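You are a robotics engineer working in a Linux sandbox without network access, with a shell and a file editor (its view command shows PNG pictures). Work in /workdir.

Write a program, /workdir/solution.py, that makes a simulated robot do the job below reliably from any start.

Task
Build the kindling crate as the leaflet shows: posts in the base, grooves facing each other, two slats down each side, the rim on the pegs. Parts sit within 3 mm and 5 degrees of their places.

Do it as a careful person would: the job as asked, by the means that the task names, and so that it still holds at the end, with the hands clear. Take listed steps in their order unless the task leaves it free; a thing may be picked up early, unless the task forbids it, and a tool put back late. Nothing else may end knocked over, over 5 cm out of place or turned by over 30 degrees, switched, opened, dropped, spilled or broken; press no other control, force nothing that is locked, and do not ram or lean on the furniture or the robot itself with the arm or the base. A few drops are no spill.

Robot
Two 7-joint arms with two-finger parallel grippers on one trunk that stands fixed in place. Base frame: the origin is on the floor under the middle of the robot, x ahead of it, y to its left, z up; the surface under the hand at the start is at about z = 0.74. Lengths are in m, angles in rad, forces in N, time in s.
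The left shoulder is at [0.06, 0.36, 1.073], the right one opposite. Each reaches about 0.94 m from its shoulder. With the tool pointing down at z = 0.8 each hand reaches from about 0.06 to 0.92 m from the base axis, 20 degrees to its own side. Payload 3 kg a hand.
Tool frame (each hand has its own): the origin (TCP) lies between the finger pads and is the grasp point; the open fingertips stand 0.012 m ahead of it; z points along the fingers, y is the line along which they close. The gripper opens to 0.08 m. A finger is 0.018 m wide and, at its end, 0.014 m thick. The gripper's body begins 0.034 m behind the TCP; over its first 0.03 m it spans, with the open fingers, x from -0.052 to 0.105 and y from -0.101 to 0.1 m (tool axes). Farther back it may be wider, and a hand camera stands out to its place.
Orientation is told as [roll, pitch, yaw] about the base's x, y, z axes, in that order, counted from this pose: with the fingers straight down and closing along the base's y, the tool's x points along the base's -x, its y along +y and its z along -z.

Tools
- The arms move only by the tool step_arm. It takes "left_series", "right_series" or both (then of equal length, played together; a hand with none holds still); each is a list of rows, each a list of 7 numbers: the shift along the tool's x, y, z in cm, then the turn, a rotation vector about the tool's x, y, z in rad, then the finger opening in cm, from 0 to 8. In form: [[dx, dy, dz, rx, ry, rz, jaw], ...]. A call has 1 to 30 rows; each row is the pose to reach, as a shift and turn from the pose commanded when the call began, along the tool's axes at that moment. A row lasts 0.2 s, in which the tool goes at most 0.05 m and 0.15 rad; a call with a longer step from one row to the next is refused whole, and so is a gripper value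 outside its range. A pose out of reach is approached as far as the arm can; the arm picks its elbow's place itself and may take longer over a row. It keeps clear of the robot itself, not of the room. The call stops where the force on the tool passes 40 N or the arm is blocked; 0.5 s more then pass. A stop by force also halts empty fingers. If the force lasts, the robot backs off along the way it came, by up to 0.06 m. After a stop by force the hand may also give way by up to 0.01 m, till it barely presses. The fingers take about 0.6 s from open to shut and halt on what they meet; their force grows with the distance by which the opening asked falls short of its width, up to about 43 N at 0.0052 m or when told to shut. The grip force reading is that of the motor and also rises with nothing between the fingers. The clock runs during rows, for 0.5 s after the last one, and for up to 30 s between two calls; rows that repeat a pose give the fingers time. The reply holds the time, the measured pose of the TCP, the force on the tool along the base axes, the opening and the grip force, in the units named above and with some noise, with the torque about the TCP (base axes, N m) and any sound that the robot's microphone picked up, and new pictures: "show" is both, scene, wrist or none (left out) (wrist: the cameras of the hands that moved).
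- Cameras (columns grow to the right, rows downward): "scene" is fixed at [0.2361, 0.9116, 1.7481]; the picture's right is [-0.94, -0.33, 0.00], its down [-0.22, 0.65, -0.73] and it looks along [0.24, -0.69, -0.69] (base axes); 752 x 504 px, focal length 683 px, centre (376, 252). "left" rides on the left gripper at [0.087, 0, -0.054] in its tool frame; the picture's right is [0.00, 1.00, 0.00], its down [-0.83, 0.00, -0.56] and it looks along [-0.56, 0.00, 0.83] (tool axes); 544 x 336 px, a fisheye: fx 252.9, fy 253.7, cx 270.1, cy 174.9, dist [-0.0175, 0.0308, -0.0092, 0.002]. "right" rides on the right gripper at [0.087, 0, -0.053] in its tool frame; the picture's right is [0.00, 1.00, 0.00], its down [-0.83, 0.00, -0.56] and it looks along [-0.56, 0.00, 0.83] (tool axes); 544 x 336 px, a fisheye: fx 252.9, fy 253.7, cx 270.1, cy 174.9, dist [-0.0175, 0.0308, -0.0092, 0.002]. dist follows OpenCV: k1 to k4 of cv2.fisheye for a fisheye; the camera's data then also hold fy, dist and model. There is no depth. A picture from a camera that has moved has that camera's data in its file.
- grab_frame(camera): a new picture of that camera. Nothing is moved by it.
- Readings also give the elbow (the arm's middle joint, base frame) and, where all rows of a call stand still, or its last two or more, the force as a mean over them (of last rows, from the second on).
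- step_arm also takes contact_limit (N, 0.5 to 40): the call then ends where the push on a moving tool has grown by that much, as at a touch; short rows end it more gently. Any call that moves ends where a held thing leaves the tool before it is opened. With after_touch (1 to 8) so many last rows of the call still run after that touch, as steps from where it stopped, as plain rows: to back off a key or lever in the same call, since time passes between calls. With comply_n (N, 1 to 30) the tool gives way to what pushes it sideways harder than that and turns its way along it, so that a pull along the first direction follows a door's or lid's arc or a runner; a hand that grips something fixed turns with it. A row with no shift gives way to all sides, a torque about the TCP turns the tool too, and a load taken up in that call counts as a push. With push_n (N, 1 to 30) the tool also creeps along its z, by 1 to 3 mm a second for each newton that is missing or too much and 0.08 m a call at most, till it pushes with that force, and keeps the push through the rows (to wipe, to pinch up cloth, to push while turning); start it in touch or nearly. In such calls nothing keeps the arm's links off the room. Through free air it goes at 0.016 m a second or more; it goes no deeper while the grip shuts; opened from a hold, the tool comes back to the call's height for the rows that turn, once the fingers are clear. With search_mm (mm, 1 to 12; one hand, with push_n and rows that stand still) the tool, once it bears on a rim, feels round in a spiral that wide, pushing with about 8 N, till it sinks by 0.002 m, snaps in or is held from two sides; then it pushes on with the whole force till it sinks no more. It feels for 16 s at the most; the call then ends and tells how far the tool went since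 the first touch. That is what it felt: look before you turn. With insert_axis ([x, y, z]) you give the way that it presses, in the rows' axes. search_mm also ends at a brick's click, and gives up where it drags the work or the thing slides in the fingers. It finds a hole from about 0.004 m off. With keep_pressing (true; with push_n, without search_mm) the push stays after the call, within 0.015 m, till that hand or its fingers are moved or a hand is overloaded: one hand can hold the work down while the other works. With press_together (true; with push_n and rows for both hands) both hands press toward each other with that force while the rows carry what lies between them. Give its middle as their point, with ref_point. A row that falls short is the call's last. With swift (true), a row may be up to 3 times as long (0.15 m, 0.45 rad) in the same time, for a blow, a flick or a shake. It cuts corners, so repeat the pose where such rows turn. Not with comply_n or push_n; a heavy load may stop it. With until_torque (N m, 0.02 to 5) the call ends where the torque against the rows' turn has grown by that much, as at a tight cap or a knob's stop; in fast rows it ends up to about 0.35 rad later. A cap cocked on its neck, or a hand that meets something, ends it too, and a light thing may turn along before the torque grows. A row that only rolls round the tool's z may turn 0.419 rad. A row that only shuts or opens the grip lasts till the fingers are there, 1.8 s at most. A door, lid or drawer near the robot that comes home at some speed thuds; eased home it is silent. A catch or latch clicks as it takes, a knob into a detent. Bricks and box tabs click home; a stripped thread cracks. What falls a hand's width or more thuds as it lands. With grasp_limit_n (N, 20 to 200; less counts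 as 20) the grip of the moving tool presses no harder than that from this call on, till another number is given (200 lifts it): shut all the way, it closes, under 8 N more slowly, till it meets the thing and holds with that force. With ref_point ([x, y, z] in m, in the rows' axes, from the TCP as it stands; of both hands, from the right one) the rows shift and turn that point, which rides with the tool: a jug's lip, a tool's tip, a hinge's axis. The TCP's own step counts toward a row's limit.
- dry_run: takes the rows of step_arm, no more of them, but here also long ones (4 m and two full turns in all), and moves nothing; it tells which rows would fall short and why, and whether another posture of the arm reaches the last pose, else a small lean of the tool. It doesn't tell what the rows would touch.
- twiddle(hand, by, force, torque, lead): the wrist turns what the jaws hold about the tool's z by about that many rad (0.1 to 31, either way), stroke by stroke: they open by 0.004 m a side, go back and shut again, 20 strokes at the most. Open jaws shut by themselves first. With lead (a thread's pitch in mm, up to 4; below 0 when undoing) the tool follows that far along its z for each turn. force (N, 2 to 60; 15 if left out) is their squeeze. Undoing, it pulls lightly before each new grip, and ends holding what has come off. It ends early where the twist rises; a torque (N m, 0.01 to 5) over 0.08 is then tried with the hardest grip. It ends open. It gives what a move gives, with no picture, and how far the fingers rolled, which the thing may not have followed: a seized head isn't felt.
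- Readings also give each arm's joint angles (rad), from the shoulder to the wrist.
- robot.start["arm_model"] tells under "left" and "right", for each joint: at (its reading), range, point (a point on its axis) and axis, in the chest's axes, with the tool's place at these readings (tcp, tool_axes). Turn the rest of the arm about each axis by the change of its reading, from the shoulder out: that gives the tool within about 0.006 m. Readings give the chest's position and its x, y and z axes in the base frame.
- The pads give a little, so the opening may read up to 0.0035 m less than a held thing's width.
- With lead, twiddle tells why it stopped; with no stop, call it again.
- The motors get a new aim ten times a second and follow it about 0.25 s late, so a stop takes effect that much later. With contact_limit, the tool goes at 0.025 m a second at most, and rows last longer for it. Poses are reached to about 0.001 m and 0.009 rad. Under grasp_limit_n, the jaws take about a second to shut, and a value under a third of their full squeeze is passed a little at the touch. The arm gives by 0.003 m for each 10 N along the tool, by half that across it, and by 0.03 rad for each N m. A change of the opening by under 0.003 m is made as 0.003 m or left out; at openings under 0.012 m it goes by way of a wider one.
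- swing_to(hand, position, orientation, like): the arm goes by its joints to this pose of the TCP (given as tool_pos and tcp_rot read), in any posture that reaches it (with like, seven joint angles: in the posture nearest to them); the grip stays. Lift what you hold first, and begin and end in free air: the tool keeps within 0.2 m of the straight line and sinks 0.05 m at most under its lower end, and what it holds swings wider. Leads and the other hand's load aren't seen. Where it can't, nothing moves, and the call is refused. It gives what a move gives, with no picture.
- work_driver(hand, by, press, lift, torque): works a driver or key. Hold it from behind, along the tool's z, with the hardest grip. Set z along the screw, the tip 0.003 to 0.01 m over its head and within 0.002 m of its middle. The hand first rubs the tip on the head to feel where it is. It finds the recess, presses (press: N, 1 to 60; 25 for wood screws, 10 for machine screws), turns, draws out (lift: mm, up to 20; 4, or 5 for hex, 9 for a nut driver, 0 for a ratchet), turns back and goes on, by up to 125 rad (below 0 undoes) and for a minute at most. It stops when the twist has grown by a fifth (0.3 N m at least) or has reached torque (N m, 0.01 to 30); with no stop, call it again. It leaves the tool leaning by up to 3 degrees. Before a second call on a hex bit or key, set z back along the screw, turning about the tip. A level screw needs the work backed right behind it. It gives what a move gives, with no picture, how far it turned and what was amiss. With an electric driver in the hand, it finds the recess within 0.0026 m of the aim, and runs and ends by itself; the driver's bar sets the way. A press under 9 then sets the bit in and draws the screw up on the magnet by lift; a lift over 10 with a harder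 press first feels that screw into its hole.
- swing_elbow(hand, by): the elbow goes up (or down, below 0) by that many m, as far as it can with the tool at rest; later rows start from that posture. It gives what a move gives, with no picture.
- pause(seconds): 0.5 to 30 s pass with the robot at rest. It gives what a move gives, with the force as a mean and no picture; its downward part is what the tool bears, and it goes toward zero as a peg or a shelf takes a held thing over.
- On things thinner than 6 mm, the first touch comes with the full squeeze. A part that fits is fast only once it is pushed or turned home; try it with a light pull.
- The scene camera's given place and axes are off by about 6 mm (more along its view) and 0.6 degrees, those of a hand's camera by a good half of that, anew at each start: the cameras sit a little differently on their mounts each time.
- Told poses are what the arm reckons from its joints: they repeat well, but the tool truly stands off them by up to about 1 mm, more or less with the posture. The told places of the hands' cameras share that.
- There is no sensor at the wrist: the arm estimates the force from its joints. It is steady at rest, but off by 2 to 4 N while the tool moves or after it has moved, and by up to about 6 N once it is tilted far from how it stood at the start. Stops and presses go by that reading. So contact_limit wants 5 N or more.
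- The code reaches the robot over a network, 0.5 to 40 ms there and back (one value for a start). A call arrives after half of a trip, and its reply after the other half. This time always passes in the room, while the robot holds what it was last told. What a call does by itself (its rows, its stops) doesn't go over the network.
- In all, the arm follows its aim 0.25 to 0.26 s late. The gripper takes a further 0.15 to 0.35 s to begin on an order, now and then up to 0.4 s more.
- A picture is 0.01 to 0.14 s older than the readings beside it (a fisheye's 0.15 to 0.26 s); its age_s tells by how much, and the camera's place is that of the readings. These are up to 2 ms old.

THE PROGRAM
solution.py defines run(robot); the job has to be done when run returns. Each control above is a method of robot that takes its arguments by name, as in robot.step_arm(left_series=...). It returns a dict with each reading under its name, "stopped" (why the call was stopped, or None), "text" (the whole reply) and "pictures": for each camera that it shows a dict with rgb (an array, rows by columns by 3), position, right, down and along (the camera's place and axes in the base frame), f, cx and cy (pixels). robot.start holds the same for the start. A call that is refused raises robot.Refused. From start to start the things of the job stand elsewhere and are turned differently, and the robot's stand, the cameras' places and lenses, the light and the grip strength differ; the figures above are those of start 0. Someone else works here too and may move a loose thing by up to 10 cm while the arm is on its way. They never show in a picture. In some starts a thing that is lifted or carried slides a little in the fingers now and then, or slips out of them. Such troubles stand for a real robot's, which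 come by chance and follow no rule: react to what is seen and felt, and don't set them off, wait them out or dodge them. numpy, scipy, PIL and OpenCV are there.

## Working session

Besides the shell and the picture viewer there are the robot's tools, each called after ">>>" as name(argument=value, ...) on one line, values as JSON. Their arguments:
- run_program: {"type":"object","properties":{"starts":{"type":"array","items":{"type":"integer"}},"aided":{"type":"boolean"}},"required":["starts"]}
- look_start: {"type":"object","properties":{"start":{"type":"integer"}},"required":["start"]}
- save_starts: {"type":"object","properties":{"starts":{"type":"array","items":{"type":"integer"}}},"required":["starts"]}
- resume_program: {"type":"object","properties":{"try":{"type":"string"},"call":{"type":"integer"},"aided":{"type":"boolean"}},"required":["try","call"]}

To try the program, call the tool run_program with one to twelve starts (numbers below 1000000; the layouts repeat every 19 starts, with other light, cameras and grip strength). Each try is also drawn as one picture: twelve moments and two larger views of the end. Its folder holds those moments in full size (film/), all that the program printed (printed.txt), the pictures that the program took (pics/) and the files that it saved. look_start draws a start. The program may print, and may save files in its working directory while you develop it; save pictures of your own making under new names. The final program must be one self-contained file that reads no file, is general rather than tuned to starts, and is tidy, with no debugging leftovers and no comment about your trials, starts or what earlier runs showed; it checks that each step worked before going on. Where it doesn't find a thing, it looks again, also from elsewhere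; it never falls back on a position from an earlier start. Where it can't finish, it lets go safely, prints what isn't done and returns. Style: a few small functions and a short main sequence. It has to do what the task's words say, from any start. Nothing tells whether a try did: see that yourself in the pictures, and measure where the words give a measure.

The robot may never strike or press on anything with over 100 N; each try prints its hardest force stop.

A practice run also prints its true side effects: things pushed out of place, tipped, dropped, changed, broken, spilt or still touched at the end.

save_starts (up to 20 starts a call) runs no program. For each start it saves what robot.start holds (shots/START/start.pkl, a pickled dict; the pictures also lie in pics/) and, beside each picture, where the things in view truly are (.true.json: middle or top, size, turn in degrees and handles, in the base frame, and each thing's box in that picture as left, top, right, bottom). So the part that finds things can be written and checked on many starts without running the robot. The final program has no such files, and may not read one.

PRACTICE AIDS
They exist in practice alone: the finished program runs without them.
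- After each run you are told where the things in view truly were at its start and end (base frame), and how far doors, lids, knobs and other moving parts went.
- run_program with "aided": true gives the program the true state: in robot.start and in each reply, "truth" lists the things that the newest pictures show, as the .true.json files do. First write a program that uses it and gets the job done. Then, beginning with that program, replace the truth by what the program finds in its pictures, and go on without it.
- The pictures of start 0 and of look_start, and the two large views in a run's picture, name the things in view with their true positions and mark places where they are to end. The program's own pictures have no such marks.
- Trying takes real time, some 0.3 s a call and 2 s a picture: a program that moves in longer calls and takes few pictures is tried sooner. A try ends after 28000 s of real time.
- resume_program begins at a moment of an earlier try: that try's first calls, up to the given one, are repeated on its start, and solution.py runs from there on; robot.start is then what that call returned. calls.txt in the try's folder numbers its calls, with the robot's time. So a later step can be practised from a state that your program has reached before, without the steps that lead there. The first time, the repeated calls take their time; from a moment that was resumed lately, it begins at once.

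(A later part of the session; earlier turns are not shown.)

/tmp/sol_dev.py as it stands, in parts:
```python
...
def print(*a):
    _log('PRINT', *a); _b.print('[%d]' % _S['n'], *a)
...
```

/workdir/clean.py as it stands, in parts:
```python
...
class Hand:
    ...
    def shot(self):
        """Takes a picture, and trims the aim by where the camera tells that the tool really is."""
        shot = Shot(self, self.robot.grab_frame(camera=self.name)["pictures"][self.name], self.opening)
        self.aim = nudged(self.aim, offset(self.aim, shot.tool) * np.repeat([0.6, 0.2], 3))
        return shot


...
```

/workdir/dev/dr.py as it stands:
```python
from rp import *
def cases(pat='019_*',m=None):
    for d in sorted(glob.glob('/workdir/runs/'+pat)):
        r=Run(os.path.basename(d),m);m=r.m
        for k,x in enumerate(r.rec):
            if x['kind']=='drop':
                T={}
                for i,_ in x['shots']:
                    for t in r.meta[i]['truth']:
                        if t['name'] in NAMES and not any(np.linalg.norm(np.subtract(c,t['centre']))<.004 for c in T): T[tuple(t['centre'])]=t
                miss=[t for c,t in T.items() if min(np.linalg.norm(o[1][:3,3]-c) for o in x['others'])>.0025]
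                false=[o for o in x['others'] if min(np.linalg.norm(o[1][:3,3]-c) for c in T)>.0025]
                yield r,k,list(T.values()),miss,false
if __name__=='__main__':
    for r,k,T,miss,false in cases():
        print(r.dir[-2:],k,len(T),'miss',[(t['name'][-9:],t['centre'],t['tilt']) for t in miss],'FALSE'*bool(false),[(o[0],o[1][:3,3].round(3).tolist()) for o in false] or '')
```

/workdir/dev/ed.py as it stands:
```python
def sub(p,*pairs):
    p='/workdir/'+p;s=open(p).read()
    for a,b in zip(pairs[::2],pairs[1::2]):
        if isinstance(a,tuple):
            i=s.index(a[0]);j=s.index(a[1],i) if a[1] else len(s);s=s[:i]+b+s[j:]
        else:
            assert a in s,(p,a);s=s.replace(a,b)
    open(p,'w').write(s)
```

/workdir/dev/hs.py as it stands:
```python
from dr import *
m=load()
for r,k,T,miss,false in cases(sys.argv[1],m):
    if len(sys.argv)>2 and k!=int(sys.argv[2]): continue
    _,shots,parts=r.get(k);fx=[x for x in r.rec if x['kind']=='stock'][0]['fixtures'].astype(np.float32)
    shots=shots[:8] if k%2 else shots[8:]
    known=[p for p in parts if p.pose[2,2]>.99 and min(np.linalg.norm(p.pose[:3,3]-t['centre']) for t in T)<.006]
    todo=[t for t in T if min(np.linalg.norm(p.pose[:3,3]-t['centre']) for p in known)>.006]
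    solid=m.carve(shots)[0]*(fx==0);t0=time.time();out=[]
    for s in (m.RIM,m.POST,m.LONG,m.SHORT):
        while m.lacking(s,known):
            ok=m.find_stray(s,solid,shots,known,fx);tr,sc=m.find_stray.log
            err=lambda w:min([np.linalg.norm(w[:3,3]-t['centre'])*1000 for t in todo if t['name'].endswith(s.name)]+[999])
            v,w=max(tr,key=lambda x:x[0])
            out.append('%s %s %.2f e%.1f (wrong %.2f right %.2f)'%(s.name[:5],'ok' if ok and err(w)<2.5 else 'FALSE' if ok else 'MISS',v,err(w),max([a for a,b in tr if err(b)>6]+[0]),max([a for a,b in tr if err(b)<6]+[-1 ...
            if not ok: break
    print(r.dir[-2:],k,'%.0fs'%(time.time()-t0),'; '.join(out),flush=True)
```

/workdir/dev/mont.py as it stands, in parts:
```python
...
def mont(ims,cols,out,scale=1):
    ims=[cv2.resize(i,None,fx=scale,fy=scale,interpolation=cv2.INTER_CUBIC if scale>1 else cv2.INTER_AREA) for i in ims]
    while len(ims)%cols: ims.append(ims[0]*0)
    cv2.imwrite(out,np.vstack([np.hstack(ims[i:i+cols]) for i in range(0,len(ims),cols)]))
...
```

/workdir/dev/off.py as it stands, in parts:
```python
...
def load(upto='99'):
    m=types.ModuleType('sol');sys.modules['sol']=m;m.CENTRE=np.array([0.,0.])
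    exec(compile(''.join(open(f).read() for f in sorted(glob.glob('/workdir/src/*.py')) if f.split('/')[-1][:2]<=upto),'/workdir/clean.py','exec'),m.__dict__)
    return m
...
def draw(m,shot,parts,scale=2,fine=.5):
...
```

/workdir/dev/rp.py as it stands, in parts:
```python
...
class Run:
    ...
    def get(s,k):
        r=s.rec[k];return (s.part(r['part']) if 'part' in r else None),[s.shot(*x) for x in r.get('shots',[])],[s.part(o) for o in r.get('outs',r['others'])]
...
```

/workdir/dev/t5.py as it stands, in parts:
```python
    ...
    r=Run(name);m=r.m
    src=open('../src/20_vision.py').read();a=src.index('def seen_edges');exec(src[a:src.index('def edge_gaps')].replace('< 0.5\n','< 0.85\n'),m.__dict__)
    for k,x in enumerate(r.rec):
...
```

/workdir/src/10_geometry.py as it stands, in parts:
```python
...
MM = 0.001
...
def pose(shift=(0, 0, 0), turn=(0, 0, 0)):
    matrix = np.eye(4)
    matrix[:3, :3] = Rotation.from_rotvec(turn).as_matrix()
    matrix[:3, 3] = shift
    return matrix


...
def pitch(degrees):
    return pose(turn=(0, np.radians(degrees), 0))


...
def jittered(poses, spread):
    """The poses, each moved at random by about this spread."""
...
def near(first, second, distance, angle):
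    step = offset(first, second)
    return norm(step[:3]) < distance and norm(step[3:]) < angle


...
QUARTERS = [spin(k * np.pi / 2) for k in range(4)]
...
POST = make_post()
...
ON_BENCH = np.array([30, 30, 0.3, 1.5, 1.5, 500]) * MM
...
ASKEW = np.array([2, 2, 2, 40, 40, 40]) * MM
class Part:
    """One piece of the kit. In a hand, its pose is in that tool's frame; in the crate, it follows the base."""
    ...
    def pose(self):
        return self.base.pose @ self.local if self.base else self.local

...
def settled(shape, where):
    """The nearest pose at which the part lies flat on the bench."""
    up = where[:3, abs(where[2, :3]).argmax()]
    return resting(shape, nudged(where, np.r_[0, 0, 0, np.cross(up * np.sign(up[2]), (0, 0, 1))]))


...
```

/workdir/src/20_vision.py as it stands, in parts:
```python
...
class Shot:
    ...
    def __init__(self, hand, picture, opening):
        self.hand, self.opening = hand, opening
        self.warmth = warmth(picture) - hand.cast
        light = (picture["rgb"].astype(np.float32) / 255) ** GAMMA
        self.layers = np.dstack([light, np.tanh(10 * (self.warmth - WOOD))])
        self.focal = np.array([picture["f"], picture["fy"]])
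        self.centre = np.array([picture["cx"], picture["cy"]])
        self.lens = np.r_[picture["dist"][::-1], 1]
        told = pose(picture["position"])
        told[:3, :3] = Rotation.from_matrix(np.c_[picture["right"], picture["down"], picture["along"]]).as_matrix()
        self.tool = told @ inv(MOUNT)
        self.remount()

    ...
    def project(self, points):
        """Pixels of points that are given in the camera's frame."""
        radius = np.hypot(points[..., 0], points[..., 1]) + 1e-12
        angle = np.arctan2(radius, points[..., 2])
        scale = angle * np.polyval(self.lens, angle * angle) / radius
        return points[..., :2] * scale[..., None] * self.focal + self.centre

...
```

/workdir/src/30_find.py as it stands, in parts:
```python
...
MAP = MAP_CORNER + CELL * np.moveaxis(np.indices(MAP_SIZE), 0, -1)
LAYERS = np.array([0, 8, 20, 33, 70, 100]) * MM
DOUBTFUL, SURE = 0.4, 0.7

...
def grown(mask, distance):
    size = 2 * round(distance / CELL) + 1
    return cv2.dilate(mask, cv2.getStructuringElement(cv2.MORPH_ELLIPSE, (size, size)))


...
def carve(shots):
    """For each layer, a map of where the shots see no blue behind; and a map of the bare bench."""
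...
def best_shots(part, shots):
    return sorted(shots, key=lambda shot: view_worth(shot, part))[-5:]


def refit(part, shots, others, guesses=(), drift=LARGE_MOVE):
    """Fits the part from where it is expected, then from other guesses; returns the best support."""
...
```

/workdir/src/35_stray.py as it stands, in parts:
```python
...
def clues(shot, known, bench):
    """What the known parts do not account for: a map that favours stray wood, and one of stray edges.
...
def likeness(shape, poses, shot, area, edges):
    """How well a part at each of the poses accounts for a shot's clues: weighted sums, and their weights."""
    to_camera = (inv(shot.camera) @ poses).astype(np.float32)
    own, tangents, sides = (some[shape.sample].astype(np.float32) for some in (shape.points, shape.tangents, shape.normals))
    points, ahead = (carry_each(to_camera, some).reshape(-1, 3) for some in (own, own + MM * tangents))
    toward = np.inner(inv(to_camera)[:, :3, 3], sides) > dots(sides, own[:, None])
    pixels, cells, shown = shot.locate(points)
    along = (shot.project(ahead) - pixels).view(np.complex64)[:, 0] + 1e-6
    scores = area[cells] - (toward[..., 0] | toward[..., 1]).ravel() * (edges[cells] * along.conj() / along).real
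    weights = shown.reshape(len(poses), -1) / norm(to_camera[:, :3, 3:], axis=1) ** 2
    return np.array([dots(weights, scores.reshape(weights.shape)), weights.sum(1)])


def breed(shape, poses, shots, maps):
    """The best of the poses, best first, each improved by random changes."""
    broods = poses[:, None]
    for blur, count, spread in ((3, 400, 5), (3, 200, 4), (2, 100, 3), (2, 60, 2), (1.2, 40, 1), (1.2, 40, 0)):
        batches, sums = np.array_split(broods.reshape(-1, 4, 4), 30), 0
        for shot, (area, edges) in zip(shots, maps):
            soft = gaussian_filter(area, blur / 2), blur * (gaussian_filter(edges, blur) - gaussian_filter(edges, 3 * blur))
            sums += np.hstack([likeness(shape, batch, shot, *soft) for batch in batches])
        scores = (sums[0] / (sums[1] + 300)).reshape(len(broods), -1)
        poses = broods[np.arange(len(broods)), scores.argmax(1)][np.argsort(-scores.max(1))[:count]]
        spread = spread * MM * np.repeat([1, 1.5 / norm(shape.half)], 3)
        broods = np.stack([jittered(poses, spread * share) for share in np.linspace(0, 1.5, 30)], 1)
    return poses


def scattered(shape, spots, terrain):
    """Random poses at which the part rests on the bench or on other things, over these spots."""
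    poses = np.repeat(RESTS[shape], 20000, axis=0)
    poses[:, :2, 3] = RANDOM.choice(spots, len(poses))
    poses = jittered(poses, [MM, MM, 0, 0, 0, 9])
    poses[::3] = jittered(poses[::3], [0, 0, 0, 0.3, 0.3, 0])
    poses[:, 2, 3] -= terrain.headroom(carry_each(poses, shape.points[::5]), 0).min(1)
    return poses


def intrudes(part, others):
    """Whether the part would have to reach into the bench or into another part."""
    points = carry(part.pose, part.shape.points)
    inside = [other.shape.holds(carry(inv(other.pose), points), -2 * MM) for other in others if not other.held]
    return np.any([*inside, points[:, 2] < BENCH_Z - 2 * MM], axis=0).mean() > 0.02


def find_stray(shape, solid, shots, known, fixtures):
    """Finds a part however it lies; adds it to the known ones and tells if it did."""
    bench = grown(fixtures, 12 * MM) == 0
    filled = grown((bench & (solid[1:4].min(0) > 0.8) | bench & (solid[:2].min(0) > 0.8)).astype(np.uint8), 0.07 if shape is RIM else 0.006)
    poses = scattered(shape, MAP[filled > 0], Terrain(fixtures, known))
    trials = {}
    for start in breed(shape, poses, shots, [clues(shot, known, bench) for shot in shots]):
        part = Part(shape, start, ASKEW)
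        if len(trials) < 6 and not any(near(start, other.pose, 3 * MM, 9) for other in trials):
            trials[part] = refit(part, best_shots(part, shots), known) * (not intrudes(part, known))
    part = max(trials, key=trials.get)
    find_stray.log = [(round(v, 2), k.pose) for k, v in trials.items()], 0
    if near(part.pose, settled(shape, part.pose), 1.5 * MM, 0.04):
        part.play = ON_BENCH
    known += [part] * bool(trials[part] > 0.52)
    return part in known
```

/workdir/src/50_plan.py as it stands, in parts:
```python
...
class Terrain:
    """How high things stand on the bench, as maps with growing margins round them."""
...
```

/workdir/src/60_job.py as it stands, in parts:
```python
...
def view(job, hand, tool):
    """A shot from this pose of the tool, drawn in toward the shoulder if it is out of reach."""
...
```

```bash
cd /workdir/dev && python - <<'E'
from ed import sub
sub('src/35_stray.py','(shot.project(ahead) - pixels).view(np.complex64)[:, 0] + 1e-6','(shot.project(ahead) - pixels) @ (1, 1j) + 1e-6')
sub('src/20_vision.py','np.array([picture["f"], picture["fy"]])','np.float32([picture["f"], picture["fy"]])','np.array([picture["cx"], picture["cy"]])','np.float32([picture["cx"], picture["cy"]])','np.r_[picture["dist"][::-1], 1]','np.float32([*picture["dist"][::-1], 1])')
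E
cat > hall.sh <<'E'
export OMP_NUM_THREADS=1; cd /workdir/dev; (timeout 570 python hs.py '019_start4[0-8]' > /tmp/h1.txt 2>&1 & (timeout 570 sh -c "python hs.py '019_start49'; python hs.py '019_start5*'") > /tmp/h2.txt 2>&1; wait); cat /tmp/h1.txt /tmp/h2.txt | sed 's/wrong //g;s/right //g;s/0\././g'; for w in ok MISS FALSE; do cat /tmp/h[12].txt | grep -o " $w " | wc -l; done | xargs
E
sh hall.sh
```

```text
40 61 11s post ok .71 e.7 (.00 .71)
40 98 20s post ok .71 e.9 (.00 .71); post ok .83 e.7 (.26 .83)
40 155 30s post ok .78 e.9 (.00 .78); post MISS .00 e13.3 (.00 -1.00); short ok .89 e.7 (.00 .89)
40 213 37s rim ok .80 e.8 (.35 .80); post ok .77 e.8 (.00 .77); post MISS .00 e126.6 (.00 -1.00); short ok .87 e.6 (.00 .87)
41 73 10s post FALSE .53 e55.9 (.53 -1.00)
41 108 22s post ok .77 e1.7 (.00 .77); post MISS .51 e3.7 (.35 .51)
41 153 33s post ok .77 e1.5 (.00 .77); post MISS .00 e182.6 (.00 -1.00); short ok .85 e.9 (.00 .85)
41 195 40s rim MISS .27 e162.5 (.27 -1.00); post FALSE .77 e2.9 (.00 .77); post MISS .00 e182.2 (.00 -1.00); short ok .80 e1.4 (.41 .80)
42 68 10s post ok .80 e1.8 (.00 .80)
42 103 22s post ok .74 e.9 (.00 .74); post ok .84 e1.5 (.39 .84)
42 150 50s post ok .76 e.7 (.22 .76); post MISS .30 e241.2 (.30 -1.00); long  ok .84 e1.1 (.00 .84); long  ok .80 e1.5 (.00 .80); long  ok .83 e1.9 (.00 .83)
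42 207 59s rim ok .90 e1.6 (.00 .90); post ok .80 e1.1 (.00 .80); post MISS .31 e221.5 (.31 -1.00); long  ok .83 e1.4 (.00 .83); long  ok .89 e1.2 (.00 .89); long  ok .72 e1.4 (.00 .72)
48 61 11s post ok .82 e.6 (.00 .82)
48 93 22s post ok .81 e1.2 (.00 .81); post ok .77 e.5 (.00 .77)
48 120 30s rim ok .91 e.5 (.32 .91); post FALSE .90 e3.7 (.00 .90); post ok .80 e.2 (.00 .80)
49 68 10s post ok .72 e1.3 (.29 .72)
49 103 21s post ok .69 e2.0 (.00 .69); post ok .75 e.3 (.34 .75)
49 157 31s post ok .70 e2.1 (.00 .70); post MISS .00 e188.9 (.00 -1.00); long  ok .71 e1.3 (.00 .71)
49 209 45s rim ok .86 e.6 (.21 .86); post ok .79 e1.4 (.00 .79); post FALSE .73 e2.5 (.00 .73); long  ok .66 e1.2 (.00 .66); long  MISS .23 e385.4 (.23 -1.00)
51 69 11s post ok .57 e1.0 (.00 .57)
51 104 22s post ok .84 e.9 (.00 .84); post ok .58 e1.2 (.00 .58)
51 160 31s post ok .80 e1.0 (.00 .80); post MISS .13 e138.5 (.13 -1.00); long  FALSE .73 e2.9 (.00 .73)
51 216 39s rim ok .89 e1.1 (.30 .89); post ok .83 e1.2 (.00 .83); post MISS .27 e106.9 (.27 -1.00); long  MISS .23 e94.7 (.23 -1.00)
52 61 10s post MISS .38 e49.4 (.38 -1.00)
52 96 23s post ok .62 e.5 (.00 .62); post ok .67 e1.0 (.00 .67)
52 153 32s post ok .74 e.8 (.00 .74); post MISS .48 e366.9 (.48 -1.00); long  ok .87 e1.2 (.41 .87)
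52 213 39s rim ok .92 e.4 (.31 .92); post ok .73 e.8 (.00 .73); post MISS .00 e183.6 (.00 -1.00); long  ok .86 e1.3 (.47 .86)
54 66 11s post ok .65 e.9 (.00 .65)
54 101 22s post ok .77 e1.7 (.00 .77); post ok .73 e.7 (.29 .73)
54 146 32s post ok .82 e1.5 (.00 .82); post MISS .27 e78.2 (.27 -1.00); long  ok .61 e1.8 (.00 .61)
54 213 51s rim ok .96 e1.2 (.31 .96); post ok .78 e1.3 (.00 .78); post MISS .31 e34.3 (.31 -1.00); long  ok .80 e1.4 (.00 .80); short ok .84 e.8 (.00 .84)
59 18 5
```

```bash
cd /workdir/dev && python - <<'E'
from ed import sub
sub('src/35_stray.py',
('def breed','def scattered'),'''def breed(shape, poses, shots, maps):
    """The best few of the poses, no two on one spot, each improved by ever smaller random changes."""
    broods = poses[:, None]
    for blur, count, spread in ((3, 400, 5), (3, 200, 4), (2, 100, 3), (2, 60, 2), (1.2, 40, 1), (1.2, 8, 0)):
        batches, sums = np.array_split(broods.reshape(-1, 4, 4), 30), 0
        for shot, (area, edges) in zip(shots, maps):
            ridges = blur * (gaussian_filter(edges, blur) - gaussian_filter(edges, 3 * blur))
            sums += np.hstack([likeness(shape, batch, shot, area, ridges) for batch in batches])
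        scores = (sums[0] / (sums[1] + 300)).reshape(len(broods), -1)
        poses = broods[np.arange(len(broods)), scores.argmax(1)][np.argsort(-scores.max(1))]
        poses = poses[np.sort(np.unique(poses[:, :3, 3] // 0.015, axis=0, return_index=True)[1])[:count]]
        spread = spread * MM * np.repeat([1, 1.5 / norm(shape.half)], 3)
        broods = np.stack([jittered(poses, spread * share) for share in np.linspace(0, 1.5, 30)], 1)
        broods[:, 1:4] = broods[:, 1:4] @ (QUARTERS[1:] if shape is POST else pose())
    return poses


''',
('def find_stray',None),'''def find_stray(shape, solid, shots, known, fixtures):
    """Finds a part however it lies; adds it to the known ones and tells if it did."""
    bench = grown(fixtures, 12 * MM) == 0
    wood = bench & (np.maximum(solid[:2].min(0), solid[2:4].min(0)) > 0.8)
    poses = scattered(shape, MAP[grown(np.uint8(wood), shape.half[1]) > 0], Terrain(fixtures, known))
    trials = {}
    for start in breed(shape, poses, shots, [clues(shot, known, bench) for shot in shots]):
        part = Part(shape, start, ASKEW)
        trials[part] = refit(part, best_shots(part, shots), known) * (not intrudes(part, known))
    part = max(trials, key=trials.get)
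    find_stray.log = [(round(v, 2), k.pose) for k, v in trials.items()], 0
    if near(part.pose, settled(shape, part.pose), 1.5 * MM, 0.04):
        part.play = ON_BENCH
    if trials[part] > LIKELY:
        known.append(part)
    return part in known


''')
sub('src/30_find.py','DOUBTFUL, SURE = 0.4, 0.7','DOUBTFUL, LIKELY, SURE = 0.4, 0.52, 0.7','trials[part] > 0.52','trials[part] > LIKELY')
sub('dev/hs.py','for s in (m.RIM,m.POST,m.LONG,m.SHORT):','for s in (m.RIM,m.LONG,m.SHORT,m.POST,m.RIM,m.LONG,m.SHORT):','err(w)<2.5','err(w)<4')
E
sh hall.sh | grep -v "^[0-9]* [0-9]* [0-9]*s\( [a-z]* * ok \.[6-9][^;]*;*\)*$"
```

```text
40 61 12s post MISS .42 e402.2 (.42 -1.00)
40 213 40s rim ok .80 e.7 (.39 .80); short ok .84 e.7 (.37 .84); post ok .77 e.8 (.00 .77); post MISS .48 e385.1 (.48 -1.00)
41 108 25s post ok .77 e1.7 (.39 .77); post MISS .48 e3.7 (.39 .48)
41 153 34s short ok .84 e.8 (.42 .84); post ok .78 e1.5 (.38 .78); post MISS .50 e658.2 (.50 -1.00)
41 195 43s rim ok .91 e1.0 (.26 .91); short ok .78 e1.3 (.40 .78); post ok .79 e2.7 (.40 .79); post MISS .38 e186.2 (.38 -1.00)
42 103 23s post ok .75 e.9 (.00 .75); post MISS .37 e257.0 (.37 -1.00)
42 207 58s rim ok .90 e1.6 (.26 .90); long  ok .83 e1.2 (.00 .83); long  ok .80 e1.4 (.00 .80); long  ok .71 e1.2 (.41 .71); post ok .80 e1.1 (.24 .80); post MISS .45 e282.9 (.45 -1.00)
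49 68 13s post MISS .43 e388.9 (.43 .34)
49 103 24s post ok .68 e2.1 (.44 .68); post MISS .47 e239.3 (.47 -1.00)
49 157 32s long  ok .68 e1.6 (.37 .68); post ok .70 e2.1 (.37 .70); post MISS .39 e256.9 (.39 -1.00)
49 209 70s rim MISS .36 e7.3 (.36 -1.00); long  MISS .37 e49.0 (.37 -1.00); post ok .79 e1.4 (.35 .79); post ok .73 e2.5 (.32 .73); rim MISS .42 e333.2 (.42 -1.00); long  ok .62 e1.9 (.27 .62); long  MISS .38 e49.5 (.38 -1.00)
51 69 12s post ok .57 e1.0 (.38 .57)
51 104 26s post ok .84 e.9 (.00 .84); post ok .58 e1.2 (.39 .58)
51 160 35s long  ok .74 e2.5 (.28 .74); post ok .80 e1.0 (.00 .80); post MISS .40 e3.2 (.37 .40)
51 216 49s rim ok .89 e.7 (.40 .89); long  MISS .36 e402.7 (.36 -1.00); post ok .83 e1.2 (.00 .83); post MISS .39 e376.3 (.39 -1.00); long  MISS .27 e396.8 (.27 -1.00)
52 61 10s post MISS .35 e517.5 (.35 -1.00)
52 96 21s post ok .61 e.6 (.35 .61); post MISS .44 e457.7 (.44 .34)
52 153 31s long  ok .86 e1.3 (.44 .86); post ok .74 e.8 (.27 .74); post MISS .39 e402.1 (.39 -1.00)
52 213 39s rim ok .92 e.5 (.33 .92); long  ok .86 e2.3 (.38 .86); post ok .73 e.8 (.48 .73); post MISS .35 e395.2 (.35 -1.00)
54 101 23s post ok .77 e1.7 (.37 .77); post MISS .39 e258.0 (.39 -1.00)
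54 213 47s rim ok .96 e1.2 (.52 .96); long  ok .79 e1.4 (.33 .79); short ok .80 e1.1 (.50 .80); post ok .80 e1.3 (.40 .80); post MISS .40 e257.1 (.40 -1.00)
61 24 0
```

```bash
cd /workdir/dev && cat > hd.py <<'E'
from dr import *
m=load()
want=[tuple(map(int,a.split(':'))) for a in sys.argv[1:]];ims=[]
for st,kk in want:
  for r,k,T,miss,false in cases('019_start%d'%st,m):
    if k!=kk: continue
    _,shots,parts=r.get(k);fx=[x for x in r.rec if x['kind']=='stock'][0]['fixtures'].astype(np.float32)
    allshots=shots;shots=shots[:8] if k%2 else shots[8:]
    known=[p for p in parts if min(np.linalg.norm(p.pose[:3,3]-t['centre']) for t in T)<.007]
    t=[t for t in miss if 'post' in t['name'] and t['centre'][2]>.77][0]
    best=0
    for y in range(0,180,15):
        p=m.Part(m.POST,m.pose(t['centre'],(0,0,np.radians(t['yaw']+y)))@m.pitch(t['tilt']),m.ASKEW);s=m.refit(p,m.best_shots(p,allshots),known)
        if s>best: best,q=s,p
        if s>.6: break
    solid=m.carve(shots)[0]*(fx==0);bench=m.grown(fx,.012)==0;maps=[m.clues(s,known,bench) for s in shots]
    wood = bench & (np.maximum(solid[:2].min(0), solid[2:4].min(0)) > 0.8);sp=m.MAP[m.grown(np.uint8(wood), .018) > 0]
    P=m.scattered(m.POST,sp,m.Terrain(fx,known));top=m.breed(m.POST,P,shots,maps)
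    G=m.gaussian_filter
    def sc(P,b,a=1):
        s=sum(m.likeness(m.POST,P,sh,ar*a,b*(G(e,b)-G(e,3*b))) for sh,(ar,e) in zip(shots,maps));return s[0]/(s[1]+300)
    print(st,k,'sup %.2f'%best,'area %.2f'%(len(sp)*9e-6),'true b3,b1.2,edges only',sc(q.pose[None],3),sc(q.pose[None],1.2),sc(q.pose[None],1.2,0),'pct',np.percentile(sc(P[::10],3),[90,99,99.9]))
    print('   top',sc(top,1.2),sc(top,1.2,0),top[[0,3,7],:3,3].round(2).tolist())
    ims+=[draw(m,s,[q]+[m.Part(m.POST,w) for w in top[[0,7]]],1) for s in m.best_shots(q,shots)[-2:]]
mont(ims,2,'../view/a.png')
E
OMP_NUM_THREADS=1 python hd.py 40:61 49:68 52:61 51:160
```

```text
40 61 sup 0.83 area 0.26 true b3,b1.2,edges only [0.19] [0.13] [0.08] pct [0.   0.04 0.1 ]
   top [0.14 0.14 0.14 0.14 0.14 0.13 0.13 0.12] [0.04 0.03 0.02 0.03 0.03 0.04 0.03 0.04] [[0.94, 0.25, 0.84], [0.95, 0.26, 0.84], [0.92, 0.23, 0.86]]
49 68 sup 0.77 area 0.28 true b3,b1.2,edges only [0.07] [0.06] [0.05] pct [0.   0.02 0.04]
   top [0.09 0.07 0.07 0.07 0.07 0.06 0.06 0.06] [0.07 0.05 0.06 0.02 0.07 0.05 0.02 0.06] [[0.53, 0.02, 0.82], [0.92, 0.02, 0.87], [0.58, -0.03, 0.78]]
52 61 sup 0.76 area 0.31 true b3,b1.2,edges only [0.21] [0.15] [0.08] pct [0.   0.04 0.08]
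   top [0.18 0.18 0.16 0.16 0.15 0.14 0.14 0.14] [0.02 0.04 0.03 0.03 0.08 0.03 0.03 0.03] [[0.95, 0.27, 0.81], [1.01, 0.28, 0.78], [1.02, 0.3, 0.8]]
51 160 sup 0.69 area 0.29 true b3,b1.2,edges only [0.24] [0.18] [0.17] pct [0.   0.03 0.06]
   top [0.17 0.17 0.17 0.16 0.16 0.14 0.14 0.14] [0.03 0.03 0.04 0.03 0.04 0.06 0.02 0.04] [[0.53, 0.0, 0.78], [0.53, -0.03, 0.77], [0.52, -0.02, 0.79]]
```

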